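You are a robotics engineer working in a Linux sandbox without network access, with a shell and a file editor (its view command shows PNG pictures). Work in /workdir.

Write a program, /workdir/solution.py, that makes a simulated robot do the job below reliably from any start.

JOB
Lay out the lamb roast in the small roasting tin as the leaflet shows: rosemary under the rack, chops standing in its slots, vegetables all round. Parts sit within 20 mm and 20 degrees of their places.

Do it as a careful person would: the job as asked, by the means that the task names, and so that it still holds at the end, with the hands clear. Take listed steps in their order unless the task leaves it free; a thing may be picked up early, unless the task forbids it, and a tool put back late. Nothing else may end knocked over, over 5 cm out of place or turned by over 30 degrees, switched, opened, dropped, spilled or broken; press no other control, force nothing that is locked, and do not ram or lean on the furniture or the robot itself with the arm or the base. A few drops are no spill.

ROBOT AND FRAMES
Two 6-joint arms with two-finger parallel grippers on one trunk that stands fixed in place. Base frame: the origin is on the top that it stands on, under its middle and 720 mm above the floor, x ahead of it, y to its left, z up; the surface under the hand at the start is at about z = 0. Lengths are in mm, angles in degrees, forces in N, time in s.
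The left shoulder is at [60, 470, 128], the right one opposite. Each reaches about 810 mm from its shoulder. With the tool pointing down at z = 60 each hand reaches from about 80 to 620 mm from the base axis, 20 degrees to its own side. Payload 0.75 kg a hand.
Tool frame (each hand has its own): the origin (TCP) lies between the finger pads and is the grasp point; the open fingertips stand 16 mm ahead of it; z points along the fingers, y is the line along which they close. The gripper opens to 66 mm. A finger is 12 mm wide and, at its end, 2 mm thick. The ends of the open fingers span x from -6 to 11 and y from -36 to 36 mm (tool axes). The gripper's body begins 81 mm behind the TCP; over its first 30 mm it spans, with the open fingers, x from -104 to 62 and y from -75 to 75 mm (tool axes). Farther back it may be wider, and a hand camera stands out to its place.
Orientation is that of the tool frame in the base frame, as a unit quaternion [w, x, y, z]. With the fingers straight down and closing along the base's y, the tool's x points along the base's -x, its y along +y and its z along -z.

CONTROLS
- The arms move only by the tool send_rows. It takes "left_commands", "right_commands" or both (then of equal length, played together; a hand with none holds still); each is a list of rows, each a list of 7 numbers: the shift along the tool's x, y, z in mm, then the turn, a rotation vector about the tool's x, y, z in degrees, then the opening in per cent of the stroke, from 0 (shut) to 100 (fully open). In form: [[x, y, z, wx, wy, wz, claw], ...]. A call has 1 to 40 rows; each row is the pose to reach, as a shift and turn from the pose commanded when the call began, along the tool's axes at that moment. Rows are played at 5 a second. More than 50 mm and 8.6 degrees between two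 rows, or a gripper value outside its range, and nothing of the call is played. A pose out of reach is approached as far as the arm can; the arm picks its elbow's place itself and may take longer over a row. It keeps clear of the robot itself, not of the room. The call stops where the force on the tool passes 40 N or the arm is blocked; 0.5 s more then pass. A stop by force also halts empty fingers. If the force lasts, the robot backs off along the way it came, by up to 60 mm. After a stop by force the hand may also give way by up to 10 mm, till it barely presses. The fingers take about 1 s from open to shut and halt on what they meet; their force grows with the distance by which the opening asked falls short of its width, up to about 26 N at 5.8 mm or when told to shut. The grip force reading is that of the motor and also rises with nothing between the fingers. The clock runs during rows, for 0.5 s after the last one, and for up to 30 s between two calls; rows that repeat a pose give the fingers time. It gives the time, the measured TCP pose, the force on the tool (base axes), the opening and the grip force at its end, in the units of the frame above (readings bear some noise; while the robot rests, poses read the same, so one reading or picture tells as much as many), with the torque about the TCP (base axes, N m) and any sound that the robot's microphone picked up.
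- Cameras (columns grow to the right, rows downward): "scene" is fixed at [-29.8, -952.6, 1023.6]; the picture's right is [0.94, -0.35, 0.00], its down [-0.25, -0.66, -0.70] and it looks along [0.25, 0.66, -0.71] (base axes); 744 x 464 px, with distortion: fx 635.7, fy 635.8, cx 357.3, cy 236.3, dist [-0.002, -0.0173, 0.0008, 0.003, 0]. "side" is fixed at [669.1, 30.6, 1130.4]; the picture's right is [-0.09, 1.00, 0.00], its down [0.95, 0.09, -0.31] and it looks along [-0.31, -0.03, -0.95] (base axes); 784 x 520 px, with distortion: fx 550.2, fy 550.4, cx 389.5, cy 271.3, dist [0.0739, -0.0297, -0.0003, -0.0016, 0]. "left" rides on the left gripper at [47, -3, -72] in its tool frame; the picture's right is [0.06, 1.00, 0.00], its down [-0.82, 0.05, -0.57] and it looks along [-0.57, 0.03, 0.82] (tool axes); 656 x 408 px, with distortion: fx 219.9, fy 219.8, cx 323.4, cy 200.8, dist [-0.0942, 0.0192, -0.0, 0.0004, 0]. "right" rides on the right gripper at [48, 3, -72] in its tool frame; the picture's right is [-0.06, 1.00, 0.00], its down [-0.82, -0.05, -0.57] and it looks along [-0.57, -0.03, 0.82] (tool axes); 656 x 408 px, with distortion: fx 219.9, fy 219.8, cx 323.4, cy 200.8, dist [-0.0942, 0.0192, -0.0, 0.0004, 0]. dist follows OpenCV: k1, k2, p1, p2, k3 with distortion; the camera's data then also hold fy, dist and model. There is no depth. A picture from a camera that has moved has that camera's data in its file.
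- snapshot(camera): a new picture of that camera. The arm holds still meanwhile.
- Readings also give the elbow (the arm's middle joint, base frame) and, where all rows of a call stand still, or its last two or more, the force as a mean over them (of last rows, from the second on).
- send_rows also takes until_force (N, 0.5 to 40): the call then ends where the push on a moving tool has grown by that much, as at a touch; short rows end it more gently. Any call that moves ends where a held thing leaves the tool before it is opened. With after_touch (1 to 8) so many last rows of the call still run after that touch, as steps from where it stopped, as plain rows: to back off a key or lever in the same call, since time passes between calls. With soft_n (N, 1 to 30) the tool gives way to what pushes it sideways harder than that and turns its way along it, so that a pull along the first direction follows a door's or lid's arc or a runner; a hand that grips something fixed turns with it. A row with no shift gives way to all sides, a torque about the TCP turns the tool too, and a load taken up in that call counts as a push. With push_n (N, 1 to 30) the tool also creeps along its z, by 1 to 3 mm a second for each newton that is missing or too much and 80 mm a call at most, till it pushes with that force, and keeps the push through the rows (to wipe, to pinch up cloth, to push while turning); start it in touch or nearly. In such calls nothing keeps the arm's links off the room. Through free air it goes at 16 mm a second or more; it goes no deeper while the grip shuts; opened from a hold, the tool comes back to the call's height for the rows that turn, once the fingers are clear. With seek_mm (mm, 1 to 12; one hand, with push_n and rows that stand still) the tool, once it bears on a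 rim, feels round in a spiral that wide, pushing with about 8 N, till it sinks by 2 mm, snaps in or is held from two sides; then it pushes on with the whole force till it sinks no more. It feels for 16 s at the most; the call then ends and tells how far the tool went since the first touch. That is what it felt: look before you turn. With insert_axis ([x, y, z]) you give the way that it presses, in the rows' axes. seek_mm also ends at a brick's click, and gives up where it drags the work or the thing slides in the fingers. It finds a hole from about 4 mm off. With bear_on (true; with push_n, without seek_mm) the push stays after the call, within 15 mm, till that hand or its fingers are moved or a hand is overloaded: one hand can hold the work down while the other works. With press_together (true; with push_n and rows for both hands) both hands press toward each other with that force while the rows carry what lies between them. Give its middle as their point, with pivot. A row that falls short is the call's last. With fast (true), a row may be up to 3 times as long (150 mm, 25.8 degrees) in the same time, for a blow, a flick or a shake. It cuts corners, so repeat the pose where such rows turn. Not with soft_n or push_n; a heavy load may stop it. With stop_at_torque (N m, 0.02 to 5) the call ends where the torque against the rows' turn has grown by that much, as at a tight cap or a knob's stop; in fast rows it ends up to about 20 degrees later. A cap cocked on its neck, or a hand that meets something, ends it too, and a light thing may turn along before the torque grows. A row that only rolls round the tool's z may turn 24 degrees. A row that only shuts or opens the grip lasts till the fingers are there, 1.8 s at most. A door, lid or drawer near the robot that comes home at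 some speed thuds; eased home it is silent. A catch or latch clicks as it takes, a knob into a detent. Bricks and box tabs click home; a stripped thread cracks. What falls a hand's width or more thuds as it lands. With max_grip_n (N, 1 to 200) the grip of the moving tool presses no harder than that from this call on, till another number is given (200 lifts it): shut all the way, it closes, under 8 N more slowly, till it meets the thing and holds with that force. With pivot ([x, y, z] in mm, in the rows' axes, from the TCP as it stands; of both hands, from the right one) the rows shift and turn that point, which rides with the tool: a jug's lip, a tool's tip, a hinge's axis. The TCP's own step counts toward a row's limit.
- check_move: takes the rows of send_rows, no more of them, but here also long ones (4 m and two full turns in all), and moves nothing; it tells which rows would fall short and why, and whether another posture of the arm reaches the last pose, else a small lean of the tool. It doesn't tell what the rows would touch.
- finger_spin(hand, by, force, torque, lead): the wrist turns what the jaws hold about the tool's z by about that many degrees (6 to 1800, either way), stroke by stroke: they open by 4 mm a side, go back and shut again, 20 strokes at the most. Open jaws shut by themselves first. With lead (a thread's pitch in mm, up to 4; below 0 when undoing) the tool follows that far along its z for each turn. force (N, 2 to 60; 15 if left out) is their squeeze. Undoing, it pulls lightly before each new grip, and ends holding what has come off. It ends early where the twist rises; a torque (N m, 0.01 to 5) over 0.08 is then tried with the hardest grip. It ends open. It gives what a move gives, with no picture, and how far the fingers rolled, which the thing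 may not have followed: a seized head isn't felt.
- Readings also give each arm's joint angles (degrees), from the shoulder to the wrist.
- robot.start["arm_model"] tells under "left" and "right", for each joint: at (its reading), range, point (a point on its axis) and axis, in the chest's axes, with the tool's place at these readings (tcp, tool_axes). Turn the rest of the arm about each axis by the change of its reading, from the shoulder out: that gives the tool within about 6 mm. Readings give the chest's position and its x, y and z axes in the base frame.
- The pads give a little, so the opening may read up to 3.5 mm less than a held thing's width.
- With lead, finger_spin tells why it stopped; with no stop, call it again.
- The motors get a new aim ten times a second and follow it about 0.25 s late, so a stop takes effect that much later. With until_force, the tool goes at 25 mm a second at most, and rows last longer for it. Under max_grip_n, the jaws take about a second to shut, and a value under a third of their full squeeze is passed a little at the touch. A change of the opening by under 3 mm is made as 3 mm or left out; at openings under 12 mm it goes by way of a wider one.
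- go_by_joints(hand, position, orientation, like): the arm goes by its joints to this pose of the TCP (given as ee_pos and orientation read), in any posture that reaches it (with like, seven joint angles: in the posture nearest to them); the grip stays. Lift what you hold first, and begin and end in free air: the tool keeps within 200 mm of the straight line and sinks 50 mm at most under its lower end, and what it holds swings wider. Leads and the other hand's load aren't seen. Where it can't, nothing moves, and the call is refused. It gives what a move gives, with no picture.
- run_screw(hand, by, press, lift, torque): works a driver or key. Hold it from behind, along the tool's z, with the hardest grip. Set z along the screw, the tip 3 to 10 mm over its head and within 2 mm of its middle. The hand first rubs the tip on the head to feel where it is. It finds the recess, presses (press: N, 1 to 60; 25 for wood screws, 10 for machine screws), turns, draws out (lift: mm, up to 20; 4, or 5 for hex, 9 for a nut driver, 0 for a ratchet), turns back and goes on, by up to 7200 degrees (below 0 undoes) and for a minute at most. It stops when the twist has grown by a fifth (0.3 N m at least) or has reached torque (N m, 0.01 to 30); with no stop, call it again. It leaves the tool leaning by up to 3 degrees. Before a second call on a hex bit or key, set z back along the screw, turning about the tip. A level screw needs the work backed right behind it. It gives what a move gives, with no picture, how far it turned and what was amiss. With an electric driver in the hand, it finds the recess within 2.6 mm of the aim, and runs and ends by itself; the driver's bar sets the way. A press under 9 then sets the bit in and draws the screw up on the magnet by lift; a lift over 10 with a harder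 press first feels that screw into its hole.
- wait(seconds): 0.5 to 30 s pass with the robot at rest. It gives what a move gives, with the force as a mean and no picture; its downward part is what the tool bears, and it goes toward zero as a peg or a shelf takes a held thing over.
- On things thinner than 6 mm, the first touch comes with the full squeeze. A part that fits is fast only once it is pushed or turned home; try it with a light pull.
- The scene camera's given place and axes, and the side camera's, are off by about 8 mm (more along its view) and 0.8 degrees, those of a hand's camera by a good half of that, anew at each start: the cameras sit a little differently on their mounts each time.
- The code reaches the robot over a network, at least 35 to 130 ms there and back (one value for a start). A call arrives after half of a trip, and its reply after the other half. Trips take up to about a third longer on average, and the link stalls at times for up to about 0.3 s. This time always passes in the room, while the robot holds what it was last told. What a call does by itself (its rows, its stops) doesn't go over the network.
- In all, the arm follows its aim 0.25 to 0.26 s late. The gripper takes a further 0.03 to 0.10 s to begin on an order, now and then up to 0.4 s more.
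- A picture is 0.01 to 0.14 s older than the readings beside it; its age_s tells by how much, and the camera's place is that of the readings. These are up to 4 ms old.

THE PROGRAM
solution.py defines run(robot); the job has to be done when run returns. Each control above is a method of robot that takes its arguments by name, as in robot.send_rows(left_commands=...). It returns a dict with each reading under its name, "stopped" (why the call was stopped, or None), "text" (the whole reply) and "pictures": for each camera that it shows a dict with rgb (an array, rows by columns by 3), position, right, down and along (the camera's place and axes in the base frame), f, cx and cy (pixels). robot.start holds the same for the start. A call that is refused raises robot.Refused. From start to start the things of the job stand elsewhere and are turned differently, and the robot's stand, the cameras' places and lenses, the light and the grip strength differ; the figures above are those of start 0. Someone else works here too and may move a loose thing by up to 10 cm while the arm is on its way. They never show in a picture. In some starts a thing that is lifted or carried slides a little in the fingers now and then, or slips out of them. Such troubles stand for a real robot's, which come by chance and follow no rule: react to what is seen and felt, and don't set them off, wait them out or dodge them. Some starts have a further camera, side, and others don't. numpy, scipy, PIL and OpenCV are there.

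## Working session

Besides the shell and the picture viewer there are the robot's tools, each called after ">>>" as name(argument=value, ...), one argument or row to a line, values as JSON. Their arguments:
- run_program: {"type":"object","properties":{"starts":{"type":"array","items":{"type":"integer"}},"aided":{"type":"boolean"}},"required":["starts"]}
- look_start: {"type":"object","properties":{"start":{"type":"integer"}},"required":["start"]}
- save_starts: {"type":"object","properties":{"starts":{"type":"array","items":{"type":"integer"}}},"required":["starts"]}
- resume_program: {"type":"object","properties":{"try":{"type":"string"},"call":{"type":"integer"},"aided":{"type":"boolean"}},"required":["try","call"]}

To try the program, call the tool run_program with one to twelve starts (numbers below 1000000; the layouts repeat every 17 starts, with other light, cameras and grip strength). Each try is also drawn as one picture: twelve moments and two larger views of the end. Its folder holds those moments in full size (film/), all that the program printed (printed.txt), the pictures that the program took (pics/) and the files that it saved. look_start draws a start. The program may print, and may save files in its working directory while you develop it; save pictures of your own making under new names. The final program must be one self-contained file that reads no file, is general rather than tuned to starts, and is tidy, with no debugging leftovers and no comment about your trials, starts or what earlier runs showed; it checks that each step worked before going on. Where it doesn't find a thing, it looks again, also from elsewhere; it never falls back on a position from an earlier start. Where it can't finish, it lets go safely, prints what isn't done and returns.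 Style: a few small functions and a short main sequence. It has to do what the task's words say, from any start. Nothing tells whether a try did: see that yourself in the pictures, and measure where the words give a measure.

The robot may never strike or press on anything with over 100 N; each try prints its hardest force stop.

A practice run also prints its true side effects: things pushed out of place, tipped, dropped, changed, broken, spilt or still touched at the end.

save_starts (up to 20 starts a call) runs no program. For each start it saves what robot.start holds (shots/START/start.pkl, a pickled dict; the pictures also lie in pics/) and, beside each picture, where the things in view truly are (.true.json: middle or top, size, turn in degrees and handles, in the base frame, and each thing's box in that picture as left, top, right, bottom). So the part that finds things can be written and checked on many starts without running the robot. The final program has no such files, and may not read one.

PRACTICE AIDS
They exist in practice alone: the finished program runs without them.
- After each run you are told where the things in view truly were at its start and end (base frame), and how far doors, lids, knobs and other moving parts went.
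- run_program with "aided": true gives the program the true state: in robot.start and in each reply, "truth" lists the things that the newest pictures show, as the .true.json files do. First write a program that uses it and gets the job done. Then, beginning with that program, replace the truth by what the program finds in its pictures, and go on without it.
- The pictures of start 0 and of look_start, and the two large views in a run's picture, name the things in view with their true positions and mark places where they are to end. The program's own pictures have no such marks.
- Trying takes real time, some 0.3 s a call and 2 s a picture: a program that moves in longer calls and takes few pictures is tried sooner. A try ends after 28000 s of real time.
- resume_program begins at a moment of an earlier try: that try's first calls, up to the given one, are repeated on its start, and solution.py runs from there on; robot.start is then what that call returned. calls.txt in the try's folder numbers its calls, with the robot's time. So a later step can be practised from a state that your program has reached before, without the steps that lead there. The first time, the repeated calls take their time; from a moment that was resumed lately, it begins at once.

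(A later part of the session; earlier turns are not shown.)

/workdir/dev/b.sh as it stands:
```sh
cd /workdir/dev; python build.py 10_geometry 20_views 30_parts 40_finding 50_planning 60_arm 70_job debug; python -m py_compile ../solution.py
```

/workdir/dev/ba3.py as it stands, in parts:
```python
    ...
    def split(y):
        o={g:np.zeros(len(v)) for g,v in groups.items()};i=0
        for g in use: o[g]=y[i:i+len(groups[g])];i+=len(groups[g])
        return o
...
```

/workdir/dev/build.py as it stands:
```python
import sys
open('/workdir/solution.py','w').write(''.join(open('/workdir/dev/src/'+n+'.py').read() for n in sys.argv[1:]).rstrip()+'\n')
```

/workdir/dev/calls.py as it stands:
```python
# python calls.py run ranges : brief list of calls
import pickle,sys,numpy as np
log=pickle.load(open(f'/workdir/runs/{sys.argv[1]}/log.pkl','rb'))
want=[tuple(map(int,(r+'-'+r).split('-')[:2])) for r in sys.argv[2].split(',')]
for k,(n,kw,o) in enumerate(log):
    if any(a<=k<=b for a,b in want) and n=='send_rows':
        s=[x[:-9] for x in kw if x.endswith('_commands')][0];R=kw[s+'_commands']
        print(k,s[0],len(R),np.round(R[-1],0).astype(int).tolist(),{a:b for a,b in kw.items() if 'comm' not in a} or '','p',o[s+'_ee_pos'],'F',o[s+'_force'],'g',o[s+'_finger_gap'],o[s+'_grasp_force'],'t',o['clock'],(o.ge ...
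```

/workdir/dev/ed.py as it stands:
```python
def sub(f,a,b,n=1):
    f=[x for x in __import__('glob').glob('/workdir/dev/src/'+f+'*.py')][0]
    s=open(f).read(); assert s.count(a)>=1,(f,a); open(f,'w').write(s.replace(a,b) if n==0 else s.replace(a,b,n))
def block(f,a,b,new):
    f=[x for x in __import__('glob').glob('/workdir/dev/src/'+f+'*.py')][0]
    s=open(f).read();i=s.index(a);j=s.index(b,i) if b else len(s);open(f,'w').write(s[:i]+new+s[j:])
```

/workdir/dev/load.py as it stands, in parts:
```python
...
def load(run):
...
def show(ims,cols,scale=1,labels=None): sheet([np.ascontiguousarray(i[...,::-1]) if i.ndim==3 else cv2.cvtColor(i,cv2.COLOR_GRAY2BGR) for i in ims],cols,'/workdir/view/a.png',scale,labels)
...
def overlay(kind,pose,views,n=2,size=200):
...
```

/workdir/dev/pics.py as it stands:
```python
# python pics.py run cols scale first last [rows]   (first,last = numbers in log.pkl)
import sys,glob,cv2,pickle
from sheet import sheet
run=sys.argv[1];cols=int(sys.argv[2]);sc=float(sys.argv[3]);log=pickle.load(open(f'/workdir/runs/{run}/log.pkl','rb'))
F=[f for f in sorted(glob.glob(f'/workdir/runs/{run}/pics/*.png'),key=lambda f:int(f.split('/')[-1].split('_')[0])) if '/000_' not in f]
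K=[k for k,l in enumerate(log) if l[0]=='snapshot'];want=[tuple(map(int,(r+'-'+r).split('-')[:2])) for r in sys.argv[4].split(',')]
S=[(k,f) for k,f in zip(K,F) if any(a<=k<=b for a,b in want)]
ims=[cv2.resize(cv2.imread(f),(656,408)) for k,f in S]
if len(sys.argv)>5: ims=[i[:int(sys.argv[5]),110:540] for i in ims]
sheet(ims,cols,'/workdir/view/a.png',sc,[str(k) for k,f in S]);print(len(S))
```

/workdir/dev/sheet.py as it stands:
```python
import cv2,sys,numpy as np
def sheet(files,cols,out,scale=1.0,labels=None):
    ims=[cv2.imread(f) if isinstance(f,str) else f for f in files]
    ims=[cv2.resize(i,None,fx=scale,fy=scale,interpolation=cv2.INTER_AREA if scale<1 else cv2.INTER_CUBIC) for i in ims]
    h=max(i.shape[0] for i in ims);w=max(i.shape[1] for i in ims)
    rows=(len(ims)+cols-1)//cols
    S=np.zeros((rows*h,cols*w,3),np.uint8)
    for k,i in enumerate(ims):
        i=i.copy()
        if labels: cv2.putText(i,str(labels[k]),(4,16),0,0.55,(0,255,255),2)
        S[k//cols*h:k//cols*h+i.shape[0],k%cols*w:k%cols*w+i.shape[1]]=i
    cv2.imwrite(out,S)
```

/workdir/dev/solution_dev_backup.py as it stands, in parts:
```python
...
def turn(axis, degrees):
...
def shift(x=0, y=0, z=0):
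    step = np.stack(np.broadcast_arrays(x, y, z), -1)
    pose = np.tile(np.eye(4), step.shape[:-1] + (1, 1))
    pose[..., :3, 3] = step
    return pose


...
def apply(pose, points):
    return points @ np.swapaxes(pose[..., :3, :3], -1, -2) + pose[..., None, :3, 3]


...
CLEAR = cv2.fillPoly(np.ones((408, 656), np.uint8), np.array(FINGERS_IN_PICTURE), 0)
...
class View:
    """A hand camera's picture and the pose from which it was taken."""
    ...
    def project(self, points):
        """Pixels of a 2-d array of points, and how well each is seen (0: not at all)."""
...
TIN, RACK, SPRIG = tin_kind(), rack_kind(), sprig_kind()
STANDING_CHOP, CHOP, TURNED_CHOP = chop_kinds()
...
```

>>> run_program(
  starts=[38,39,41],
  aided=true,
)

```text
start 38: the program ran to its end; ended at 1544 s after 645 calls; force stops 0; side effects: none; picture: runs/015_start38/film.png
truly, at the start (base frame, mm): small roasting tin middle [337.0, 73.0, 23.0], turned -91.0 degrees; long rosemary sprig middle [386.0, 368.0, 17.0], turned -84.0 degrees; long rosemary sprig middle [440.0, 374.0, 17.0], turned -84.0 degrees; wire chop rack middle [556.0, 376.0, 29.0], turned 102.0 degrees; lamb chop middle [229.0, 503.0, 23.0], turned -7.0 degrees; lamb chop middle [318.0, 515.0, 23.0], turned -9.0 degrees; lamb chop middle [404.0, 522.0, 23.0], turned -6.0 degrees; lamb chop middle [243.0, 354.0, 23.0], turned 173.0 degrees; lamb chop middle [320.0, 361.0, 23.0], turned 170.0 degrees; potato round middle [150.0, 111.0, 12.0], turned -101.0 degrees; potato round middle [399.0, -292.0, 24.0], turned 52.0 degrees; potato round middle [520.0, 65.0, 12.0], turned 149.0 degrees; potato round middle [527.0, -64.0, 12.0], turned -148.0 degrees; tomato half middle [139.0, 7.0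, 14.0], turned -22.0 degrees; tomato half middle [574.0, -386.0, 14.0], turned -47.0 degrees; tomato half middle [318.0, -448.0, 14.0], turned -74.0 degrees
truly, at the end (base frame, mm): small roasting tin middle [337.0, 73.0, 23.0], turned -91.0 degrees; long rosemary sprig middle [351.0, 74.0, 9.0], turned -90.0 degrees; long rosemary sprig middle [315.0, 74.0, 9.0], turned -87.0 degrees; wire chop rack middle [336.0, 71.0, 33.0], turned 89.0 degrees; lamb chop middle [336.0, 69.0, 82.0], turned -93.0 degrees; lamb chop middle [335.0, 40.0, 82.0], turned -90.0 degrees; lamb chop middle [338.0, 8.0, 82.0], turned -91.0 degrees; lamb chop middle [337.0, 132.0, 82.0], turned -90.0 degrees; lamb chop middle [338.0, 104.0, 82.0], turned -92.0 degrees; potato round middle [152.0, 111.0, 12.0], turned -96.0 degrees; potato round middle [399.0, -292.0, 24.0], turned 52.0 degrees; potato round middle [520.0, 65.0, 12.0], turned 149.0 degrees; potato round middle [527.0, -64.0, 12.0], turned -148.0 degrees; tomato half middle [139.0, 7.0, 14.0], turned -22.0 degrees; tomato half middle [574.0, -386.0, 14.0], turned -47.0 degrees; tomato half middle [318.0, -448.0, 14.0], turned -74.0 degrees
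the tin is not where it was
the tin is not where it was
the tin is not where it was
the tin is not where it was
the tin is not where it was
the tin is not where it was
the tin is not where it was
the tin is not where it was
the tin is not where it was
the tin is not where it was
open: ['potato', 'potato', 'potato', 'potato', 'tomato', 'tomato', 'tomato', 'tomato', 'pepper', 'pepper', 'onion', 'onion']
calls 646 cpu 211

start 39: the program ran to its end; ended at 965 s after 496 calls; force stops 1, the hardest at 45 N; side effects: roast chop1 broken; picture: runs/015_start39/film.png
truly, at the start (base frame, mm): small roasting tin middle [340.0, 60.0, 23.0], turned -90.0 degrees; long rosemary sprig middle [121.0, 227.0, 5.0], turned -67.0 degrees; long rosemary sprig middle [425.0, 399.0, 17.0], turned 1.0 degrees; wire chop rack middle [599.0, 413.0, 29.0], turned -18.0 degrees; lamb chop middle [238.0, 520.0, 23.0], turned -15.0 degrees; lamb chop middle [328.0, 520.0, 23.0], turned -17.0 degrees; lamb chop middle [414.0, 515.0, 23.0], turned -14.0 degrees; lamb chop middle [231.0, 370.0, 23.0], turned 165.0 degrees; lamb chop middle [308.0, 367.0, 23.0], turned 162.0 degrees; potato round middle [162.0, 63.0, 12.0], turned 7.0 degrees; potato round middle [143.0, -325.0, 12.0], turned -158.0 degrees; potato round middle [400.0, -444.0, 12.0], turned 46.0 degrees; potato round middle [545.0, -397.0, 19.0], turned -3.0 degrees; tomato half middle [290.0, -305.0, 26.0], turned -166.0 degrees; tomato half middle [140.0, -233.0, 14.0], turned -2.0 degrees; tomato half middle [517.0, -8.0, 14.0], turned -64.0 degrees
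truly, at the end (base frame, mm): small roasting tin middle [340.0, 60.0, 23.0], turned -90.0 degrees; long rosemary sprig middle [355.0, 61.0, 9.0], turned -91.0 degrees; long rosemary sprig middle [322.0, 63.0, 9.0], turned -89.0 degrees; wire chop rack middle [337.0, 59.0, 33.0], turned 91.0 degrees; lamb chop middle [344.0, 90.0, 81.0], turned -90.0 degrees; lamb chop middle [345.0, 25.0, 81.0], turned -89.0 degrees; lamb chop middle [346.0, -1.0, 82.0], turned -90.0 degrees; lamb chop middle [334.0, 59.0, 81.0], turned -90.0 degrees; lamb chop middle [361.0, 244.0, 34.0], turned -141.0 degrees; potato round middle [162.0, 63.0, 12.0], turned 7.0 degrees; potato round middle [143.0, -325.0, 12.0], turned -158.0 degrees; potato round middle [400.0, -444.0, 12.0], turned 46.0 degrees; potato round middle [545.0, -397.0, 19.0], turned -3.0 degrees; tomato half middle [290.0, -305.0, 26.0], turned -166.0 degrees; tomato half middle [140.0, -233.0, 14.0], turned -2.0 degrees; tomato half middle [517.0, -8.0, 14.0], turned -64.0 degrees
the fingers did not close on the chop
the chop did not get down to its place
the fingers did not get round the chop
the fingers did not get round the chop
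the chop is not where it was
the fingers did not get round the chop
the chop is not where it was
the chop is not where it was
the chop is not where it was
the fingers did not get round the chop
open: ['chop', 'potato', 'potato', 'potato', 'potato', 'tomato', 'tomato', 'tomato', 'tomato', 'pepper', 'pepper', 'onion', 'onion']
calls 497 cpu 130

start 41: the program ran to its end; ended at 1706 s after 804 calls; force stops 0; side effects: none; picture: runs/015_start41/film.png
truly, at the start (base frame, mm): small roasting tin middle [353.0, -130.0, 23.0], turned -85.0 degrees; long rosemary sprig middle [399.0, 143.0, 17.0], turned -88.0 degrees; long rosemary sprig middle [534.0, -229.0, 5.0], turned 84.0 degrees; wire chop rack middle [602.0, 180.0, 29.0], turned 25.0 degrees; lamb chop middle [251.0, 289.0, 23.0], turned -11.0 degrees; lamb chop middle [341.0, 294.0, 23.0], turned -13.0 degrees; lamb chop middle [427.0, 296.0, 23.0], turned -10.0 degrees; lamb chop middle [255.0, 138.0, 23.0], turned 169.0 degrees; lamb chop middle [332.0, 141.0, 23.0], turned 166.0 degrees; potato round middle [200.0, -359.0, 19.0], turned 110.0 degrees; potato round middle [331.0, -533.0, 24.0], turned 93.0 degrees; potato round middle [508.0, -458.0, 24.0], turned 101.0 degrees; potato round middle [544.0, -51.0, 12.0], turned -88.0 degrees; tomato half middle [154.0, -241.0, 14.0], turned -3.0 degrees; tomato half middle [358.0, -631.0, 14.0], turned 31.0 degrees; tomato half middle [507.0, -550.0, 26.0], turned -147.0 degrees
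truly, at the end (base frame, mm): small roasting tin middle [353.0, -130.0, 23.0], turned -85.0 degrees; long rosemary sprig middle [337.0, -131.0, 9.0], turned -87.0 degrees; long rosemary sprig middle [369.0, -124.0, 9.0], turned -85.0 degrees; wire chop rack middle [354.0, -131.0, 33.0], turned 94.0 degrees; lamb chop middle [353.0, -98.0, 82.0], turned -87.0 degrees; lamb chop middle [362.0, -195.0, 82.0], turned -86.0 degrees; lamb chop middle [161.0, -152.0, 59.0], turned -99.0 degrees; lamb chop middle [353.0, -162.0, 82.0], turned -87.0 degrees; lamb chop middle [353.0, -129.0, 82.0], turned -86.0 degrees; potato round middle [283.0, -264.0, 16.0], turned -177.0 degrees; potato round middle [426.0, 1.0, 16.0], turned -83.0 degrees; potato round middle [265.0, -15.0, 16.0], turned 163.0 degrees; potato round middle [447.0, -243.0, 16.0], turned -166.0 degrees; tomato half middle [154.0, -241.0, 14.0], turned -3.0 degrees; tomato half middle [358.0, -631.0, 14.0], turned 31.0 degrees; tomato half middle [509.0, -550.0, 26.0], turned -145.0 degrees
the fingers did not get round the rack
the fingers did not get round the rack
the chop did not get down to its place
the fingers did not close on the chop
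the chop did not get down to its place
the chop did not get down to its place
the fingers did not get round the potato
the fingers did not get round the potato
the fingers did not get round the potato
the tin is not where it was
open: ['chop', 'tomato', 'tomato', 'tomato', 'tomato', 'pepper', 'pepper', 'onion', 'onion']
calls 805 cpu 249
```

```bash
cd /workdir/dev; cat > lines.py <<'E'
# python lines.py run first last [a] : log lines, without the look-round refits unless 'a'
import sys,re,collections
L=open(f'/workdir/runs/{sys.argv[1]}/lines.txt').read().split('\n')[:-1];a,b=int(sys.argv[2]),int(sys.argv[3]);mode=(sys.argv[4:] or [''])[0]
known={l.split()[0] for l in L if 'known' in l}
for l in L:
    k=l.split()[0]
    if a<=int(k)<=b and (mode=='a' or not(k in known and ' see ' in l)) and not (mode=='s' and ' see ' in l): print(re.sub(r'\[ ','[',re.sub(' +',' ',l)))
E
python lines.py 015_start39 100 500 | cut -c1-110
```

```text
104 gap 34.6
108 down 0 True [-2.1 0.2 -1.6] [0. 0.1 -0.3]
112 see tin 0.69 [-0.7 0.1 0.5 -0.1] at [348.2 66.1 -1. ]
112 see rack 0.37 [1.5 -2.7 -0.9 0.5] at [345.5 63.9 0.2]
112 chop left 6.8 [418.4 503.4 23.9] -> [510. 300. 0.] lean 40 53
114 see chop 0.69 [-0. -0.8 0.8 0. ] at [414. 464.1 23.9]
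116 see chop 0.66 [0.2 0.5 -0.2 -0. ] at [413.5 463.9 23.7]
119 down 0 True [0.4 -0.2 0.1] [0.2 0.1 -0.1]
120 gap 8.8 29.5
123 gap 8.3
128 down 0 True [3.5 0.4 1.1] [-0.4 -1. -0.5]
131 chop left 0.0 [505.8 298. 40.2] -> [347.2 2. 24.7] lean 0 0
133 see chop 0.35 [3. -3.7 0.2 -1.3] at [507.9 295.7 0.2]
135 see chop 0.37 [-0. -0.1 0.2 -0.8] at [507.8 295.6 0.4]
138 down 0 False [-1. 0.7 0.2] [0.2 -0. 0. ]
139 gap 8.2 30.3
143 see rack 0.30 [-0.5 2.5 -0.1 0.1] at [347.9 64.5 0. ]
145 see rack 0.27 [0.9 0.4 0.3 0.3] at [348.4 63.7 0.3]
146 gap 8.2
149 down 0 False [2.1 1. -3. ] [-0.1 0.3 -0.2]
153 see tin 0.63 [0.4 2.2 0.1 -0.2] at [350.3 65.1 -1.3]
153 see chop 0.30 [-1.2 2.5 0.2 1.6] at [352.9 3. 25. ]
153 chop left 7.2 [331.7 505.9 24.1] -> [510. 310. 0.] lean 40 53
156 see chop 0.68 [-0. -0.8 1. 0. ] at [325.3 467.1 24.1]
158 see chop 0.67 [0.3 0.2 -0. 0. ] at [325.1 467.1 23.8]
161 down 0 True [-0.5 -1.1 0.4] [0.2 0.3 -0. ]
162 gap 8.6 29.8
165 gap 8.2
168 down 0 False [-0.5 -1.4 0.9] [-0.1 -0.9 -0. ]
171 chop left 0.4 [505.8 308. 40.2] -> [349.4 32.7 24.8] lean 10 10
173 see chop 0.20 [0.3 -2.5 0.9 0.4] at [507.9 308.6 0.9]
175 see chop 0.32 [1.2 -7.8 1.1 0.7] at [501.4 304.2 2. ]
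178 down 0 False [-1.8 -0. -0.1] [0.1 -0.2 -0.1]
179 gap 7.7 29.6
183 see rack 0.32 [-1.5 -0.7 0.7 -0.7] at [347.7 65.1 1. ]
185 see rack 0.30 [1.1 0.1 0. 0.4] at [347.8 64.1 1. ]
186 gap 7.7
189 down 0 False [-1.6 -1.7 5.5] [-1.1 0.3 -0.4]
193 see tin 0.65 [0.3 1. 0.2 0.2] at [349.2 65.2 -1.3]
193 see chop 0.35 [3.8 -1.2 -0.2 1.8] at [347.5 29.3 25.3]
193 chop left 6.8 [230.2 389.8 23.9] -> [510. 310. 0.] lean 40 53
195 see chop 0.65 [0.4 -0. -0.9 0. ] at [235.3 430.7 23.5]
197 see chop 0.65 [0.4 0.1 -0.3 -0. ] at [235.4 431. 23.1]
200 down 0 True [0.8 -2.7 0.1] [0.2 0. -0. ]
201 gap 9.0 30.4
204 gap 8.6
207 down 0 False [0.4 -0.5 1.4] [-0.4 -0.3 0.3]
210 chop left 0.0 [505.8 308. 40.2] -> [347.8 64.1 25.5] lean 0 0
212 see chop 0.36 [-1.1 0.4 0.3 0.2] at [509.9 311.2 0.3]
214 see chop 0.35 [-0.1 -0.2 0.3 0.8] at [509.6 311.2 0.5]
220 down 0 False [-0.2 -0.2 2.1] [0.3 -0.1 0.2]
221 gap 8.2 30.2
225 see rack 0.30 [-0.9 -2.3 -0.8 0.6] at [345.5 64.9 0.2]
227 see rack 0.34 [-0.1 0.2 -1.2 -0.6] at [345.7 65. -1. ]
228 gap 8.2
231 down 0 False [-0.1 -0.3 2.6] [0.7 -0.5 0. ]
235 see tin 0.72 [-0.5 0.3 0.2 -0.1] at [348.5 65.9 -1.3]
235 see chop 0.32 [-3.7 -2.2 0.3 -2.6] at [343.4 68.6 23.8]
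235 chop left 7.3 [307.9 388.3 23.7] -> [380. 270. 0.] lean 40 53
237 see chop 0.67 [-0.2 0.1 -0.5 0. ] at [315.2 428.6 23.8]
239 see chop 0.66 [0.2 0. -0.2 0. ] at [315.2 428.8 23.6]
243 down 0 True [-1. -0.5 -0.3] [0.1 0. -0.2]
244 gap 9.1 30.1
247 gap 8.6
251 down 0 True [2.6 1.6 2.1] [-0.5 -0.9 -0.4]
254 chop left 0.5 [375.4 269.6 40.2] -> [344.8 96. 23.5] lean 10 10
256 see chop 0.32 [0.2 -5.4 -0.3 6.2] at [374.7 269.4 -0.3]
258 see chop 0.32 [-2.3 -5.1 0.4 -5.9] at [369.2 270.7 0.1]
262 down 0 False [1. 0.9 0.7] [-0.1 -0.3 -0.1]
263 gap 0.0 23.3
266 SETBACK the fingers did not close on the chop
277 known ti ch ch ch ch pe pe on on to to to to po po po po sp sp ra
277 chop left 6.8 [242.8 505.7 24.2] -> [380. 270. 0.] lean 40 53
279 see chop 0.70 [0.2 -0.3 0.5 0. ] at [237.7 466.1 24. ]
281 see chop 0.68 [0.3 0.3 -0.2 -0. ] at [237.4 465.9 23.7]
286 down 2 True [0.8 -0. 6.5] [0.1 -0.3 -0.3]
287 gap 8.8 30.3
290 gap 8.6
296 down 2 True [15.6 0.1 41. ] [-0.4 -1.1 -0.6]
299 gap 8.3
302 down 0 True [1.5 2. -1.1] [0.5 -0.4 -0.6]
305 SETBACK the chop did not get down to its place
316 known ti ch ch ch ch pe pe on on to to to to po po po po sp sp ra ch
316 chop left 6.8 [247.9 507.8 22.1] -> [510. 350. 0.] lean 40 53
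318 see chop 0.67 [1.3 -1.8 -0.2 -0. ] at [247.8 467.3 20.8]
320 see chop 0.66 [0.2 0.4 -0.3 -0. ] at [247.5 467. 20.6]
325 down 2 True [2. 1. 10.2] [0.3 0.1 -0. ]
326 gap 8.3 30.1
329 gap 8.2
332 down 0 False [0.7 -1.1 0.1] [0. -0.6 0.1]
335 chop left 0.1 [506.5 346.9 40.2] -> [346.8 94.7 24.4] lean 0 0
337 see chop 0.31 [-2.1 -9.8 -0.7 0.3] at [501.3 345.1 -0.7]
339 see chop 0.34 [-0.2 -1.4 0.7 -0.1] at [500.1 344.2 0.1]
342 down 0 False [0.5 0.1 -1.1] [-0.3 0.1 -0.5]
343 gap 8.2 30.5
347 see rack 0.30 [-1.6 -1.2 0.6 -0.7] at [346.3 65.3 0.5]
349 see rack 0.33 [0.5 0.2 0.2 -0.2] at [346.6 64.8 0.7]
350 gap 8.2
353 down 0 False [1.1 0.7 -0.3] [-0.6 0.5 -0.4]
357 see tin 0.57 [0.2 0.2 -0.3 -0.3] at [348.4 64.6 -1.5]
357 see chop 0.30 [1.6 2.2 -0.1 2.2] at [348.3 94.1 25.1]
357 chop left 40.4 [373.4 265.5 10.1] -> [530.7 404.2 11. ] lean 10 10
359 see chop 0.50 [1.9 0.5 -1.7 0. ] at [409.7 286.8 8.2]
361 see chop 0.50 [0.4 -0.5 2.8 0. ] at [407.3 285.2 7.7]
367 down 2 True [2. 1.7 47.7] [-0.6 0.3 0.4]
369 SETBACK the fingers did not get round the chop
379 known ti ch ch ch ch pe pe on on to to to to po po po po sp sp ra ch
379 chop left 36.5 [373.6 265.1 9.8] -> [535.1 356.4 11. ] lean 10 10
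381 see chop 0.52 [1.6 0.1 -1.7 0. ] at [409.7 286.9 8.2]
383 see chop 0.47 [0.9 0.6 -0.1 0. ] at [410.1 286.6 7.3]
386 down 2 True [-1.9 0.7 47.9] [0.3 -0. -0.1]
388 SETBACK the fingers did not get round the chop
398 known ti ch ch ch ch pe pe on on to to to to po po po po sp sp ra ch
398 chop left 41.0 [373.5 264.5 10.4] -> [236.1 268.7 11. ] lean 20 20
400 see chop 0.29 [2.8 -2.6 -3. 0. ] at [408.8 289.4 7.6]
402 see chop 0.26 [1.4 -0.2 -2. -0. ] at [410.3 290.8 6.2]
404 SETBACK the chop is not where it was
415 known ti ch ch ch ch pe pe on on to to to to po po po po sp sp ra ch
415 chop left 45.2 [372.5 264.6 8.7] -> [521.3 358.8 11. ] lean 30 30
417 see chop 0.53 [1.4 -2. -3.7 0. ] at [409.5 288.4 7.3]
419 see chop 0.53 [1.6 -1.1 -1.3 0. ] at [409.7 290.1 5.7]
422 down 2 True [-1.6 1.2 47.5] [-0.1 0.6 -0.3]
424 SETBACK the fingers did not get round the chop
434 known ti ch ch ch ch pe pe on on to to to to po po po po sp sp ra ch
434 chop left 37.3 [373.8 264.7 9.5] -> [514.6 282.2 11. ] lean 20 20
436 see chop 0.30 [3. -3.6 -3.8 0. ] at [409. 291.1 6.4]
438 see chop 0.26 [1.1 -0.2 -1.7 -0. ] at [410.2 292.3 5.3]
440 SETBACK the chop is not where it was
451 known ti ch ch ch ch pe pe on on to to to to po po po po sp sp ra ch
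451 chop left 44.8 [373.5 266. 9.3] -> [528.3 405.1 11. ] lean 30 30
455 see chop 0.00 [-0.8 4. 5.5 0. ] at [406.3 280.1 10.2]
457 SETBACK the chop is not where it was
468 known ti ch ch ch ch pe pe on on to to to to po po po po sp sp ra ch
468 chop left 35.9 [373.9 264.7 10.5] -> [444.5 254.1 11. ] lean 20 20
470 see chop 0.28 [2.7 -3.5 -2.3 0. ] at [407.9 290. 7.8]
472 see chop 0.26 [2.1 0.3 -3.4 -0. ] at [410.8 292. 5.7]
474 SETBACK the chop is not where it was
485 known ti ch ch ch ch pe pe on on to to to to po po po po sp sp ra ch
485 chop left 51.0 [373.9 265.9 9.3] -> [513.1 357.6 11. ] lean 10 10
488 see chop 0.54 [1.6 1.6 -1.1 0. ] at [410.2 286.5 7.7]
490 see chop 0.50 [0.9 0.1 0.3 -0. ] at [410.1 286.2 6.8]
493 down 2 True [-1.5 0.9 49. ] [0. 0.1 -0.2]
495 SETBACK the fingers did not get round the chop
```

```bash
cd /workdir/dev; cat > tr.py <<'E'
# python tr.py run first last name-filter : changes of the truth and tool poses by call
import pickle,sys
log=pickle.load(open(f'/workdir/runs/{sys.argv[1]}/log.pkl','rb'));a,b=int(sys.argv[2]),int(sys.argv[3]);old=set()
for k,(n,kw,o) in enumerate(log):
    cur={(t['name'].split()[-1][:4],*[int(c) for c in t['centre']],int(t['yaw']),t.get('tilt')) for t in o.get('truth',[]) if any(w in t['name'] for w in sys.argv[4:])}
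    new=cur-old;old|=cur
    if a<=k<=b and (new or (o.get('stopped') and 'as was asked' not in o['stopped'])):
        s=[x[:-9] for x in kw if x.endswith('_commands')]
        print(k,*((s[0][0],[round(x) for x in o[s[0]+'_ee_pos']],o[s[0]+'_finger_gap']) if s else ()),*sorted(new),(o.get('stopped') or '')[15:70].replace('hand): the force on the tool changed by as much as w',''))
E
python tr.py 015_start39 236 305 chop | cut -c1-150; python tr.py 015_start39 305 500 none;  python calls.py 015_start39 291-298,364-367|cut -c1-170; python pics.py 015_start39 3 1 173-175,256-258,337-339 260
```

```text
243 l [299, 321, 27] 9.1 ('chop', 306, 367, 23, 175, 90) 
244 l [298, 322, 87] 8.8 ('chop', 306, 368, 83, 151, 91) 
245 l [395, 271, 200] 8.6 ('chop', 406, 269, 160, -87, 2) 
246 l [380, 269, 156] 8.6 ('chop', 394, 266, 115, -87, 1) 
247 l [373, 265, 136] 8.6 ('chop', 386, 263, 95, -87, 1) 
248 l [373, 266, 135] 8.6 ('chop', 386, 264, 93, -87, 2) 
249 l [365, 267, 117] 8.6 ('chop', 378, 265, 76, -87, 1) 
250 l [360, 268, 99] 8.6 ('chop', 373, 266, 58, -86, 2) 3 (left hand): the force on the tool changed by as much
251 l [359, 269, 98] 29.8 ('chop', 373, 266, 58, -86, 1) 
252 l [380, 266, 149] 29.8 ('chop', 372, 266, 59, -86, 1) 
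262 l [356, 266, 97] 0.0 ('chop', 391, 266, 59, -82, 1) 1 (left hand): the held thing left the tool; the comman
286 l [244, 563, 30] 8.8 ('chop', 241, 520, 23, -144, 90) 
287 l [240, 560, 91] 8.6 ('chop', 237, 517, 85, -124, 91) 
288 l [403, 281, 197] 8.6 ('chop', 391, 263, 59, -82, 3) ('chop', 413, 274, 157, -89, 4) 
289 l [381, 273, 151] 8.6 ('chop', 334, 59, 81, -90, 1) ('chop', 366, 243, 35, -136, 64) ('chop', 394, 264, 111, -89, 3) 
290 l [375, 274, 140] 8.6 ('chop', 366, 243, 35, -137, 64) ('chop', 387, 265, 100, -89, 4) 
291 l [375, 274, 139] 8.6 ('chop', 366, 243, 35, -137, 63) 
292 l [375, 274, 139] 8.6 ('chop', 387, 265, 99, -89, 4) 
293 l [375, 274, 138] 8.5 ('chop', 365, 243, 34, -137, 64) 
294 l [375, 275, 138] 8.5 ('chop', 362, 244, 35, -136, 65) ('chop', 386, 266, 98, -90, 5) 1 (left hand): the force on the tool changed by as much
295 l [375, 274, 137] 8.5 ('chop', 345, 25, 81, -89, 1) ('chop', 362, 244, 34, -141, 65) 1 (left hand): the force on the tool changed by as much
296 l [397, 274, 187] 8.3 ('chop', 361, 244, 34, -141, 65) ('chop', 406, 267, 148, -90, 5) 
297 l [246, 563, 150] 8.3 ('chop', 243, 519, 146, -46, 93) 
298 l [242, 563, 89] 8.3 ('chop', 239, 521, 83, -46, 91) 
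299 l [244, 563, 73] 8.3 ('chop', 241, 520, 67, -39, 91) 
300 l [242, 563, 50] 8.3 ('chop', 239, 521, 44, -62, 92) 
301 l [246, 565, 29] 8.3 ('chop', 243, 523, 23, -62, 92) 4 (left hand): the force on the tool changed by as much
302 l [246, 565, 29] 30.2 ('chop', 243, 523, 23, -25, 90) 
303 l [244, 564, 91] 30.2 ('chop', 243, 523, 23, -23, 90) 
365 l [327, 219, 62] 34.2 1 (left hand): the force on the tool passed its limit a
291 l 3 [4, 0, 2, 0, 1, 0, 0]  p [375.1, 273.7, 139.3] F [0.3, 1.9, 8.4] g 8.6 29.8 t 538.5 
292 l 3 [4, 0, 2, 0, 1, 0, 0]  p [375.4, 273.7, 138.9] F [3.7, 0.7, 12.4] g 8.6 29.2 t 539.7 
293 l 3 [4, -1, 2, 0, 1, 0, 0]  p [374.7, 274.4, 138.2] F [0.7, -0.2, 12.4] g 8.5 30.2 t 540.9 
294 l 4 [19, 0, 16, 0, 0, 0, 0] {'until_force': 6} p [374.7, 275.0, 137.8] F [-1.3, -0.3, 1.8] g 8.5 30.1 t 542.0 stopped in row 1 (left hand): the force on the tool chan
295 l 4 [19, 0, 17, 0, 0, 1, 0] {'until_force': 6} p [375.1, 274.2, 137.4] F [-0.1, -0.2, 1.4] g 8.5 29.8 t 543.1 stopped in row 1 (left hand): the force on the tool chan
296 l 6 [-46, 1, -40, 0, 0, 0, 0]  p [396.8, 274.2, 187.4] F [0.3, -0.5, -4.2] g 8.3 29.6 t 544.9 
297 l 27 [264, -121, -157, -9, -39, -174, 0]  p [246.5, 562.7, 150.3] F [4.3, 3.6, -1.4] g 8.3 30.1 t 551.0 
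298 l 6 [-41, 1, 48, -1, -1, 0, 0]  p [242.4, 563.2, 88.7] F [-0.2, 1.5, 1.9] g 8.3 30.2 t 552.8 
364 l 3 [-3, -1, 3, 1, 0, 0, 52]  p [326.9, 218.7, 61.3] F [-6.6, 11.2, 30.9] g 34.7 3.7 t 675.8 
365 l 4 [-8, -2, 26, 0, 0, 0, 52] {'until_force': 6} p [326.7, 218.6, 61.5] F [-0.8, 0.2, 4.0] g 34.2 1.0 t 676.8 stopped in row 1 (left hand): the force on the tool pass
366 l 4 [-9, -2, 27, 0, 0, 0, 52] {'until_force': 6} p [326.6, 218.3, 62.0] F [-1.0, 1.7, 0.4] g 33.9 0.8 t 677.9 stopped in row 1 (left hand): the force on the tool chan
367 l 6 [14, 1, -63, 0, 0, 0, 52]  p [324.9, 221.3, 120.5] F [1.2, -0.1, -4.0] g 33.8 0.1 t 679.7 
3
```

View /workdir/view/a.png

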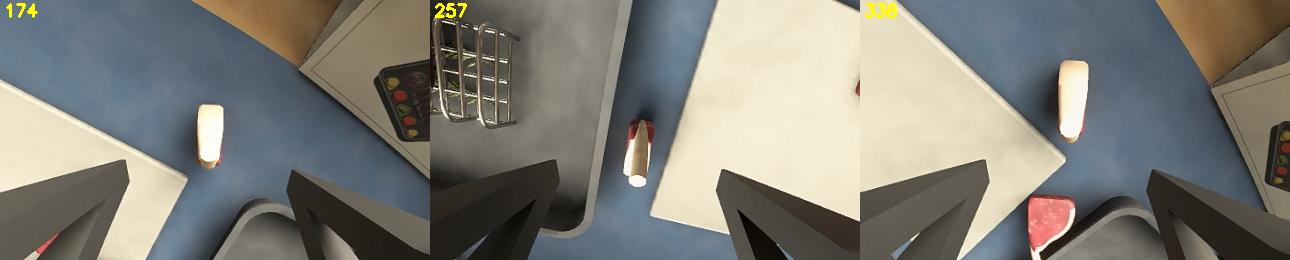

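```bash
cd /workdir/dev; cat >> load.py <<'E'
def runviews(run,ks):
    """calibrated views of a run by log number (number of the snapshot call)"""
    log=pickle.load(open(f'/workdir/runs/{run}/log.pkl','rb'));S=pickle.load(open(f'/workdir/runs/{run}/state.pkl','rb'))
    files=[f for f in sorted(glob.glob(f'/workdir/runs/{run}/pics/*.png'),key=lambda f:int(f.split('/')[-1].split('_')[0])) if '/000_' not in f];n=0;out={}
    for k,(name,kw,o) in enumerate(log):
        if 'left_ee_pos' in o: last=o
        if name=='snapshot':
            if ks is None or k in ks:
                side=kw['camera'];p=dict(o['pictures'][side],rgb=cv2.imread(files[n])[...,::-1].copy())
                v=View(side,np.delete(last[side+'_joint angles'],2),p,S['flaws'][side]);v.rgb=(v.rgb*S['gains'][side]).astype('u1');v.gap=last[side+'_finger_gap'];v.truth=o.get('truth',[]);v.k=k
                if v.gap<60: v.clear=CLEAR*(np.arange(len(CLEAR))<145)[:,None].astype('u1')
                out[k]=v
            n+=1
    return out,log,S
def standing_cases(run):
    """(views, pose at release) for each pick of a standing chop, the pose from the truth corrected by the tin's offset"""
    L=[l.split() for l in open(f'/workdir/runs/{run}/lines.txt')];out=[]
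    for i,l in enumerate(L):
        if l[1]=='chop' and ' '.join(l).split(']')[0].split()[-1].startswith(('40.','39.','41.')): out.append([int(L[i+j][0])-1 for j in (1,2) if L[i+j][1]=='see'])
    return out
E
python - <<'E'
exec(open('load.py').read())
ims=[];lab=[]
for run,ks,prior in (('015_start39',(172,174),(509.5,308.6)),('015_start39',(255,257),(382.6,271.6)),('015_start39',(336,338),(510.7,348.9)),('015_start39',(211,213),(510.4,309.5))):
    V,log,S=runviews(run,ks);t=min([t for t in V[ks[1]].truth if 'chop' in t['name']],key=lambda t:np.hypot(t['centre'][0]-prior[0],t['centre'][1]-prior[1]));print(t['centre'],t['yaw'],t['size'])
    P=shift(*prior,0)@turn(Z,t['yaw'])
    for k in ks: ims+=overlay(STANDING_CHOP,P,[V[k]],1,300);lab.append(str(k))
show(ims,4,1,lab)
E
```

```text
[503.0, 300.0, 58.0] -66.0 [22.0, 58.0, 118.0]
[372.0, 266.0, 59.0] -86.0 [22.0, 58.0, 118.0]
[499.0, 339.0, 58.0] -50.0 [22.0, 58.0, 118.0]
[507.0, 302.0, 58.0] -67.0 [22.0, 58.0, 118.0]
```

View /workdir/view/a.png

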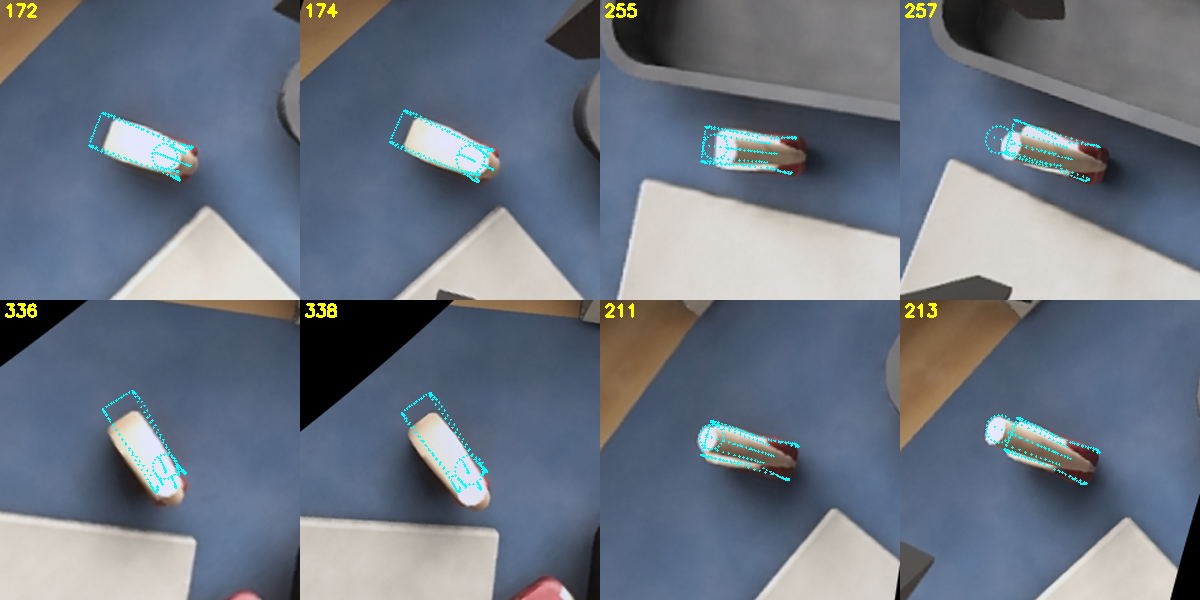

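```bash
cd /workdir/dev
grep -h "see tin" ../runs/015_start38/lines.txt | awk '{printf "%s:%s ",$1,$4}'; echo; grep -h "see tin" ../runs/015_start41/lines.txt | awk '{printf "%s:%s ",$1,$4}'; echo; python lines.py 015_start41 95 810 s | grep -v " gap\|down 0" | cut -c1-110
```

```text
64:0.70 72:0.69 84:0.67 92:0.68 104:0.60 112:0.75 157:0.64 200:0.71 239:0.72 280:0.63 320:0.70 333:0.31 353:0.65 366:0.29 386:0.68 399:0.29 419:0.67 433:0.28 453:0.67 466:0.31 486:0.66 500:0.30 520:0.67 535:0.33 555:0.68 568:0.33 588:0.67 602:0.25 622:0.67 635:0.32 
62:0.58 71:0.67 86:0.57 94:0.63 168:0.58 181:0.70 191:0.67 232:0.66 292:0.60 314:0.60 356:0.62 398:0.67 440:0.59 477:0.61 524:0.60 571:0.64 618:0.61 630:0.38 640:0.35 653:0.65 661:0.63 683:0.64 697:0.49 705:0.35 728:0.65 751:0.65 769:0.53 779:0.63 792:0.33 
104 down 2 True [-0.6 1.6 10.5] [-0.6 -1.1 -0.2]
114 rack right 0.3 [130. 140. 33.] -> [351.8 -131.2 3. ] lean 10 10
129 down 2 True [0.4 -0.4 14.8] [0.5 -0.8 0.2]
131 SETBACK the fingers did not get round the rack
142 known ti ch ch ch ch ch pe pe on on to to to to po po po po sp sp ra
142 rack right 0.4 [131.4 137.4 31.5] -> [351.8 -131.2 3. ] lean 15 15
155 down 2 True [-0.8 0.8 37.2] [0.2 -0.1 -0. ]
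157 SETBACK the fingers did not get round the rack
168 known ti ch ch ch ch ch pe pe on on to to to to po po po po sp sp ra
168 rack right 1.1 [131.4 137.6 31.5] -> [351.6 -131.8 2.4] lean 30 30
187 down 2 True [1.9 1.6 3.7] [0.6 0.7 -0. ]
191 chop left 6.8 [346.9 274.1 24.6] -> [170. -130. 0.] lean 40 53
209 chop right 0.0 [165.5 -128.9 40.2] -> [360.5 -192.9 26.5] lean 0 0
232 chop left 6.8 [433.3 276.3 24.4] -> [150. -140. 0.] lean 40 53
250 chop right 0.1 [145.4 -139.7 40.2] -> [354.9 -160.4 27.5] lean 0 0
273 down 2 True [0.1 1.6 29.6] [0.4 0.1 -0. ]
282 SETBACK the chop did not get down to its place
292 known ti ch ch ch ch ch pe pe on on to to to to po po po po sp sp ra
292 chop right 0.0 [135.9 -128.2 40.2] -> [353.6 -162.2 26.6] lean 0 0
303 SETBACK the fingers did not close on the chop
314 known ti ch ch ch ch pe pe on on to to to to po po po po sp sp ra
314 chop right 7.0 [250.7 154.5 23.6] -> [540. -320. 0.] lean 30 62
334 chop right 0.0 [536.6 -323.2 40.2] -> [353.2 -162.6 27.1] lean 0 0
356 chop right 7.1 [328.8 156.3 21.5] -> [510. -310. 0.] lean 30 62
373 down 2 True [2.8 3. 7.1] [0.3 1.5 0.2]
376 chop right 0.0 [508.8 -314.5 40.2] -> [351.8 -130.4 26.7] lean 0 0
398 chop left 7.6 [257.4 269.6 22.8] -> [150. -160. 0.] lean 30 62
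419 down 2 True [6.8 -1.5 22.4] [0.2 0. -0.2]
429 SETBACK the chop did not get down to its place
440 known ti ch ch ch ch pe pe on on to to to to po po po po sp sp ra
440 chop left 7.8 [262. 274.8 22.2] -> [170. -170. 0.] lean 30 62
457 down 2 True [5.8 -2.4 14.9] [0.1 1.5 -0. ]
466 SETBACK the chop did not get down to its place
477 known ti ch ch ch ch pe pe on on to to to to po po po po sp sp ra
477 chop left 8.1 [266.1 274. 22.6] -> [150. -120. 0.] lean 30 62
500 chop right 0.3 [145.5 -118.9 40.2] -> [348.9 -102.5 26. ] lean 0 0
571 known ti ch ch ch ch pe pe on on to to to to po po po po sp sp ra
618 known ti ch ch ch ch pe pe on on to to to to po po po po sp sp ra
618 potato right 0.2 [507.2 -459.3 25.6] -> [262.6 -16.1 2.9] lean 10 10
636 down 2 True [1.8 1.9 5.2] [0.7 -0.1 -0.1]
640 potato right 0.2 [328.9 -534.5 26.8] -> [422.1 -3.3 2.9] lean 10 10
661 potato right 0.8 [544.2 -52.4 13.9] -> [282.2 -259.3 2.9] lean 15 15
670 down 2 True [0.5 1.3 41.2] [-0.1 -0.2 -0.3]
672 SETBACK the fingers did not get round the potato
683 known ti ch ch ch ch pe pe on on to to to to po po po po sp sp ra
683 potato right 0.9 [199.4 -359.3 21.5] -> [282.5 -259.7 2.9] lean 8 20
705 potato right 0.6 [544. -52. 14.5] -> [442. -246.4 2.9] lean 20 20
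715 down 2 True [-0.1 0.9 24. ] [-0.4 -0.4 0.1]
717 SETBACK the fingers did not get round the potato
728 known ti ch ch ch ch pe pe on on to to to to po po po po sp sp ra
728 potato right 0.6 [544.4 -51.8 14.2] -> [442. -246.2 2.8] lean 15 15
738 down 2 True [-0.5 0.1 40. ] [-0.2 0.2 0.1]
740 SETBACK the fingers did not get round the potato
751 known ti ch ch ch ch pe pe on on to to to to po po po po sp sp ra
751 potato right 1.0 [544.4 -52. 14.3] -> [442. -246.5 2.7] lean 20 20
764 down 2 True [0.3 1.5 3.9] [0.3 0.1 0.1]
775 down 2 True [2. 2.3 5.9] [0.9 -0.2 0.1]
779 tomato right 0.1 [505.4 -551.7 26.9] -> [267.4 -77.4 2.7] lean 5 5
802 SETBACK the tin is not where it was
```

```bash
cd /workdir/dev; python calls.py 015_start41 122-128,149-154,266-272,413-418,666-669,710-714,734-737 | sed 's/stopped in \(row .\).*/\1/; s/{.until_force.: 6}/U/; s/ g .* t / t/' ; python tr.py 015_start41 245 303 chop rack | cut -c1-140 | sed -n '5,24p'
```

```text
122 r 3 [-2, -1, 8, 0, 1, 0, 76] U p [133.7, 140.2, 72.4] F [-1.4, -12.4, -2.7] t253.3 row 2
123 r 3 [-1, 0, 4, -1, 1, 0, 76] U p [133.9, 139.7, 69.6] F [-2.3, -12.4, -3.2] t254.3 row 2
124 r 3 [0, 0, 2, 0, 1, 0, 76] U p [133.2, 138.3, 58.4] F [-0.5, -6.5, -3.5] t255.4 row 3
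125 r 3 [3, 0, -9, -1, 1, 0, 76] U p [133.5, 140.1, 68.2] F [-2.4, -16.6, -3.0] t256.5 row 2
126 r 3 [0, -1, 0, 0, 1, 0, 76] U p [133.5, 139.5, 61.2] F [-0.8, -9.4, -3.4] t257.6 row 2
127 r 3 [2, 0, -6, -1, 1, 0, 76] U p [133.4, 139.5, 61.1] F [-0.5, -3.8, 0.2] t258.4 row 1
128 r 3 [2, 0, -6, -1, 1, 0, 76] U p [133.6, 139.6, 63.0] F [-2.7, -15.9, -2.3] t259.3 row 2
149 r 3 [-1, -2, -5, 0, 0, 0, 76]  p [125.9, 140.5, 90.6] F [0.4, 0.1, -4.9] t307.3 
150 r 3 [-1, -2, -4, 0, 0, 0, 76]  p [126.3, 141.1, 94.6] F [0.5, 6.0, -3.2] t308.5 
151 r 4 [8, -1, 23, 0, 0, 0, 76] U p [126.1, 141.6, 92.6] F [-0.5, -6.9, -3.3] t309.6 row 1
152 r 4 [7, -1, 21, 0, 0, 0, 76] U p [126.5, 141.1, 90.1] F [-1.3, -11.2, -3.9] t310.7 row 2
153 r 4 [6, -1, 19, 0, 0, 0, 76] U p [126.5, 142.0, 89.1] F [-1.9, -12.5, -3.2] t311.9 row 2
154 r 4 [7, -1, 18, 0, 0, 0, 76] U p [126.8, 141.8, 87.5] F [-2.1, -12.9, -3.2] t313.1 row 2
266 r 3 [2, 3, 9, 0, 0, 0, 0]  p [344.3, -157.7, 185.2] F [2.2, 2.5, 2.4] t537.6 
267 r 3 [1, 1, 15, 0, 0, 0, 0]  p [344.3, -158.5, 171.5] F [-0.6, -0.2, 0.1] t538.8 
268 r 4 [1, 1, 25, 0, 0, 0, 0] U p [342.4, -158.9, 165.3] F [-4.2, -3.6, -3.8] t540.1 row 2
269 r 4 [3, 1, 19, 0, 0, 0, 0] U p [342.7, -159.3, 162.0] F [-3.2, -3.8, -3.9] t541.4 row 2
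270 r 4 [3, 0, 15, 0, 1, 0, 0] U p [346.2, -156.9, 156.8] F [0.1, 0.3, 0.1] t543.0 row 4
271 r 3 [-2, 2, 10, 0, 0, 0, 0] U p [345.5, -156.9, 156.7] F [-4.7, -4.4, -2.3] t544.1 row 1
272 r 3 [0, 3, 10, 0, 0, 0, 0] U p [344.9, -157.2, 156.9] F [-4.3, -5.2, -3.2] t545.2 row 2
413 l 3 [-8, 0, 4, 0, -1, 0, 0]  p [153.4, -149.3, 139.9] F [0.4, 2.9, 16.7] t821.0 
414 l 5 [-26, -1, 15, 0, -1, 0, 0] U p [155.4, -150.1, 141.0] F [0.6, 1.6, 1.2] t822.3 row 2
415 l 5 [-27, 1, 15, 0, -1, 0, 0] U p [144.4, -148.5, 119.6] F [2.0, -0.6, 2.3] t824.5 
416 l 5 [-27, -2, 16, 0, 0, -1, 0] U p [144.6, -148.4, 116.4] F [-0.7, 1.9, 0.9] t825.7 row 2
417 l 4 [-24, -2, 14, 0, 0, 0, 0] U p [145.1, -148.8, 116.1] F [-1.2, 1.4, 0.9] t827.2 row 2
418 l 4 [-25, -1, 14, 0, 0, 0, 0] U p [145.7, -148.5, 115.5] F [-0.9, 2.1, 0.3] t828.7 row 2
666 r 3 [-5, -1, -15, 0, -1, 0, 97]  p [542.9, -47.8, 72.0] F [8.4, 6.6, -1.4] t1388.6 
667 r 4 [7, -2, 23, 0, 0, 0, 97] U p [543.3, -47.5, 64.4] F [0.4, 0.2, -1.2] t1389.7 row 1
668 r 4 [5, -2, 16, 0, 0, 0, 97] U p [543.4, -48.0, 68.2] F [-11.8, -9.6, -1.3] t1390.6 row 1
669 r 4 [6, -1, 19, 0, 0, 0, 97] U p [544.2, -47.0, 69.7] F [-4.7, -2.9, 0.6] t1391.7 row 2
710 r 3 [-3, 3, -6, -1, -1, 0, 97]  p [543.0, -49.9, 68.3] F [8.6, 8.1, -2.0] t1488.5 
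711 r 4 [7, 1, 20, 0, 0, 0, 97] U p [544.6, -48.2, 64.4] F [11.0, 10.3, 1.4] t1489.8 row 2
712 r 4 [8, -1, 16, 0, 1, 0, 97] U p [542.3, -49.0, 51.8] F [2.8, 2.4, -0.5] t1490.8 row 2
713 r 3 [1, -1, 5, 0, 0, 0, 97] U p [542.1, -48.9, 49.5] F [-4.4, -3.8, -1.5] t1491.8 row 2
714 r 3 [1, -1, 3, 0, 0, 0, 97] U p [542.5, -48.4, 51.2] F [6.6, 7.7, 1.7] t1492.9 row 3
734 r 3 [-6, 4, -11, 0, -1, 0, 97]  p [542.9, -49.1, 73.8] F [-2.3, -1.3, -2.9] t1549.0 
735 r 4 [7, -1, 25, 0, 0, 0, 97] U p [543.2, -48.7, 62.7] F [6.6, 5.5, -1.8] t1549.9 row 1
736 r 4 [4, -1, 15, 0, 0, 0, 97] U p [543.4, -49.0, 66.6] F [-10.9, -10.3, -1.2] t1550.9 row 1
737 r 4 [6, -1, 19, 0, 0, 0, 97] U p [542.8, -49.1, 66.8] F [-10.3, -7.5, -1.7] t1551.9 row 1
259 r [131, -133, 98] 8.8 ('chop', 149, -140, 60, -107, 4) 
260 r [130, -135, 151] 8.8 ('chop', 148, -143, 114, -107, 6) 
261 r [341, -162, 254] 8.8 ('chop', 358, -168, 216, -104, 3) 
262 r [342, -159, 247] 8.8 ('chop', 360, -165, 210, -103, 5) 
264 r [343, -157, 192] 8.8 ('chop', 361, -163, 155, -103, 5) 
266 r [344, -158, 185] 8.8 ('chop', 362, -164, 148, -104, 4) 
267 r [344, -158, 172] 8.8 ('chop', 362, -165, 134, -104, 4) 
268 r [342, -159, 165] 8.8 ('chop', 360, -166, 129, -104, 5) ('chop', 364, -192, 82, -87, 0) 2 (right hand): the force on the tool changed b
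269 r [343, -159, 162] 8.8 ('chop', 361, -166, 125, -103, 5) ('chop', 362, -195, 82, -86, 0) ('rack', 354, -131, 33, 94, 0) 2 (right hand): 
270 r [346, -157, 157] 8.5 ('chop', 365, -163, 120, -104, 5) 4 (right hand): the force on the tool changed by as muc
271 r [346, -157, 157] 8.8 ('chop', 364, -164, 120, -104, 6) 1 (right hand): the force on the tool changed by as muc
272 r [345, -157, 157] 8.8 ('chop', 363, -164, 120, -105, 6) 2 (right hand): the force on the tool changed by as muc
273 r [346, -157, 213] 8.8 ('chop', 364, -164, 177, -105, 6) 
274 r [129, -133, 226] 8.8 ('chop', 149, -140, 190, -108, 6) 
275 r [130, -132, 156] 8.8 ('chop', 150, -140, 119, -108, 6) 
276 r [130, -133, 140] 8.8 ('chop', 149, -141, 104, -108, 6) 
277 r [131, -133, 118] 8.8 ('chop', 149, -141, 82, -108, 6) 
278 r [131, -132, 98] 8.8 ('chop', 150, -140, 61, -108, 6) 3 (right hand): the force on the tool changed by as muc
279 r [130, -132, 98] 18.8 ('chop', 152, -143, 60, -108, 4) 
280 r [130, -134, 155] 18.8 ('chop', 151, -147, 59, -108, 0) 
```

```bash
cd /workdir/dev; python - <<'E'
exec(open('load.py').read())
ims=[]
for run,ks in (('015_start38',(332,601)),('015_start41',(629,791))):
    V,log,S=runviews(run,ks);T=[p for n,p,b in S['last'] if n=='tin'][0]
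    for k in ks:
        v=V[k];im=v.rgb.copy();px,q=v.project(apply(T,TIN.edges[:,0])[None])
        for p,w in zip(px[0],q[0]): cv2.circle(im,tuple(int(a) for a in p),1,(255,255,0) if w>0 else (255,0,0),-1)
        ims.append(im[:260])
show(ims,2,0.9)
import collections
F=collections.defaultdict(list)
for f in glob.glob('/workdir/runs/01[135]*/log.pkl'):
    log=pickle.load(open(f,'rb'))
    for k in range(1,len(log)-1):
        n,kw,o=log[k]
        if n=='send_rows' and 'until_force' in kw and not o['stopped'] and 'until_force' in log[k+1][1]:
            s=[x[:-9] for x in kw if x.endswith('_commands')][0];F['free'].append(o[s+'_force'][2]);F['mean'].append(o.get(s+'_mean force',[0,0,np.nan])[2])
print(len(F['free']),np.percentile(F['free'],[0,5,50,95,99,100]),np.nanpercentile(F['mean'],[0,5,50,95,99,100]))
E
```

```text
158 [-3.5   0.03  2.9   4.1   4.59  5.5 ] [-3.46  0.06  2.9   3.55  3.96  4.11]
```

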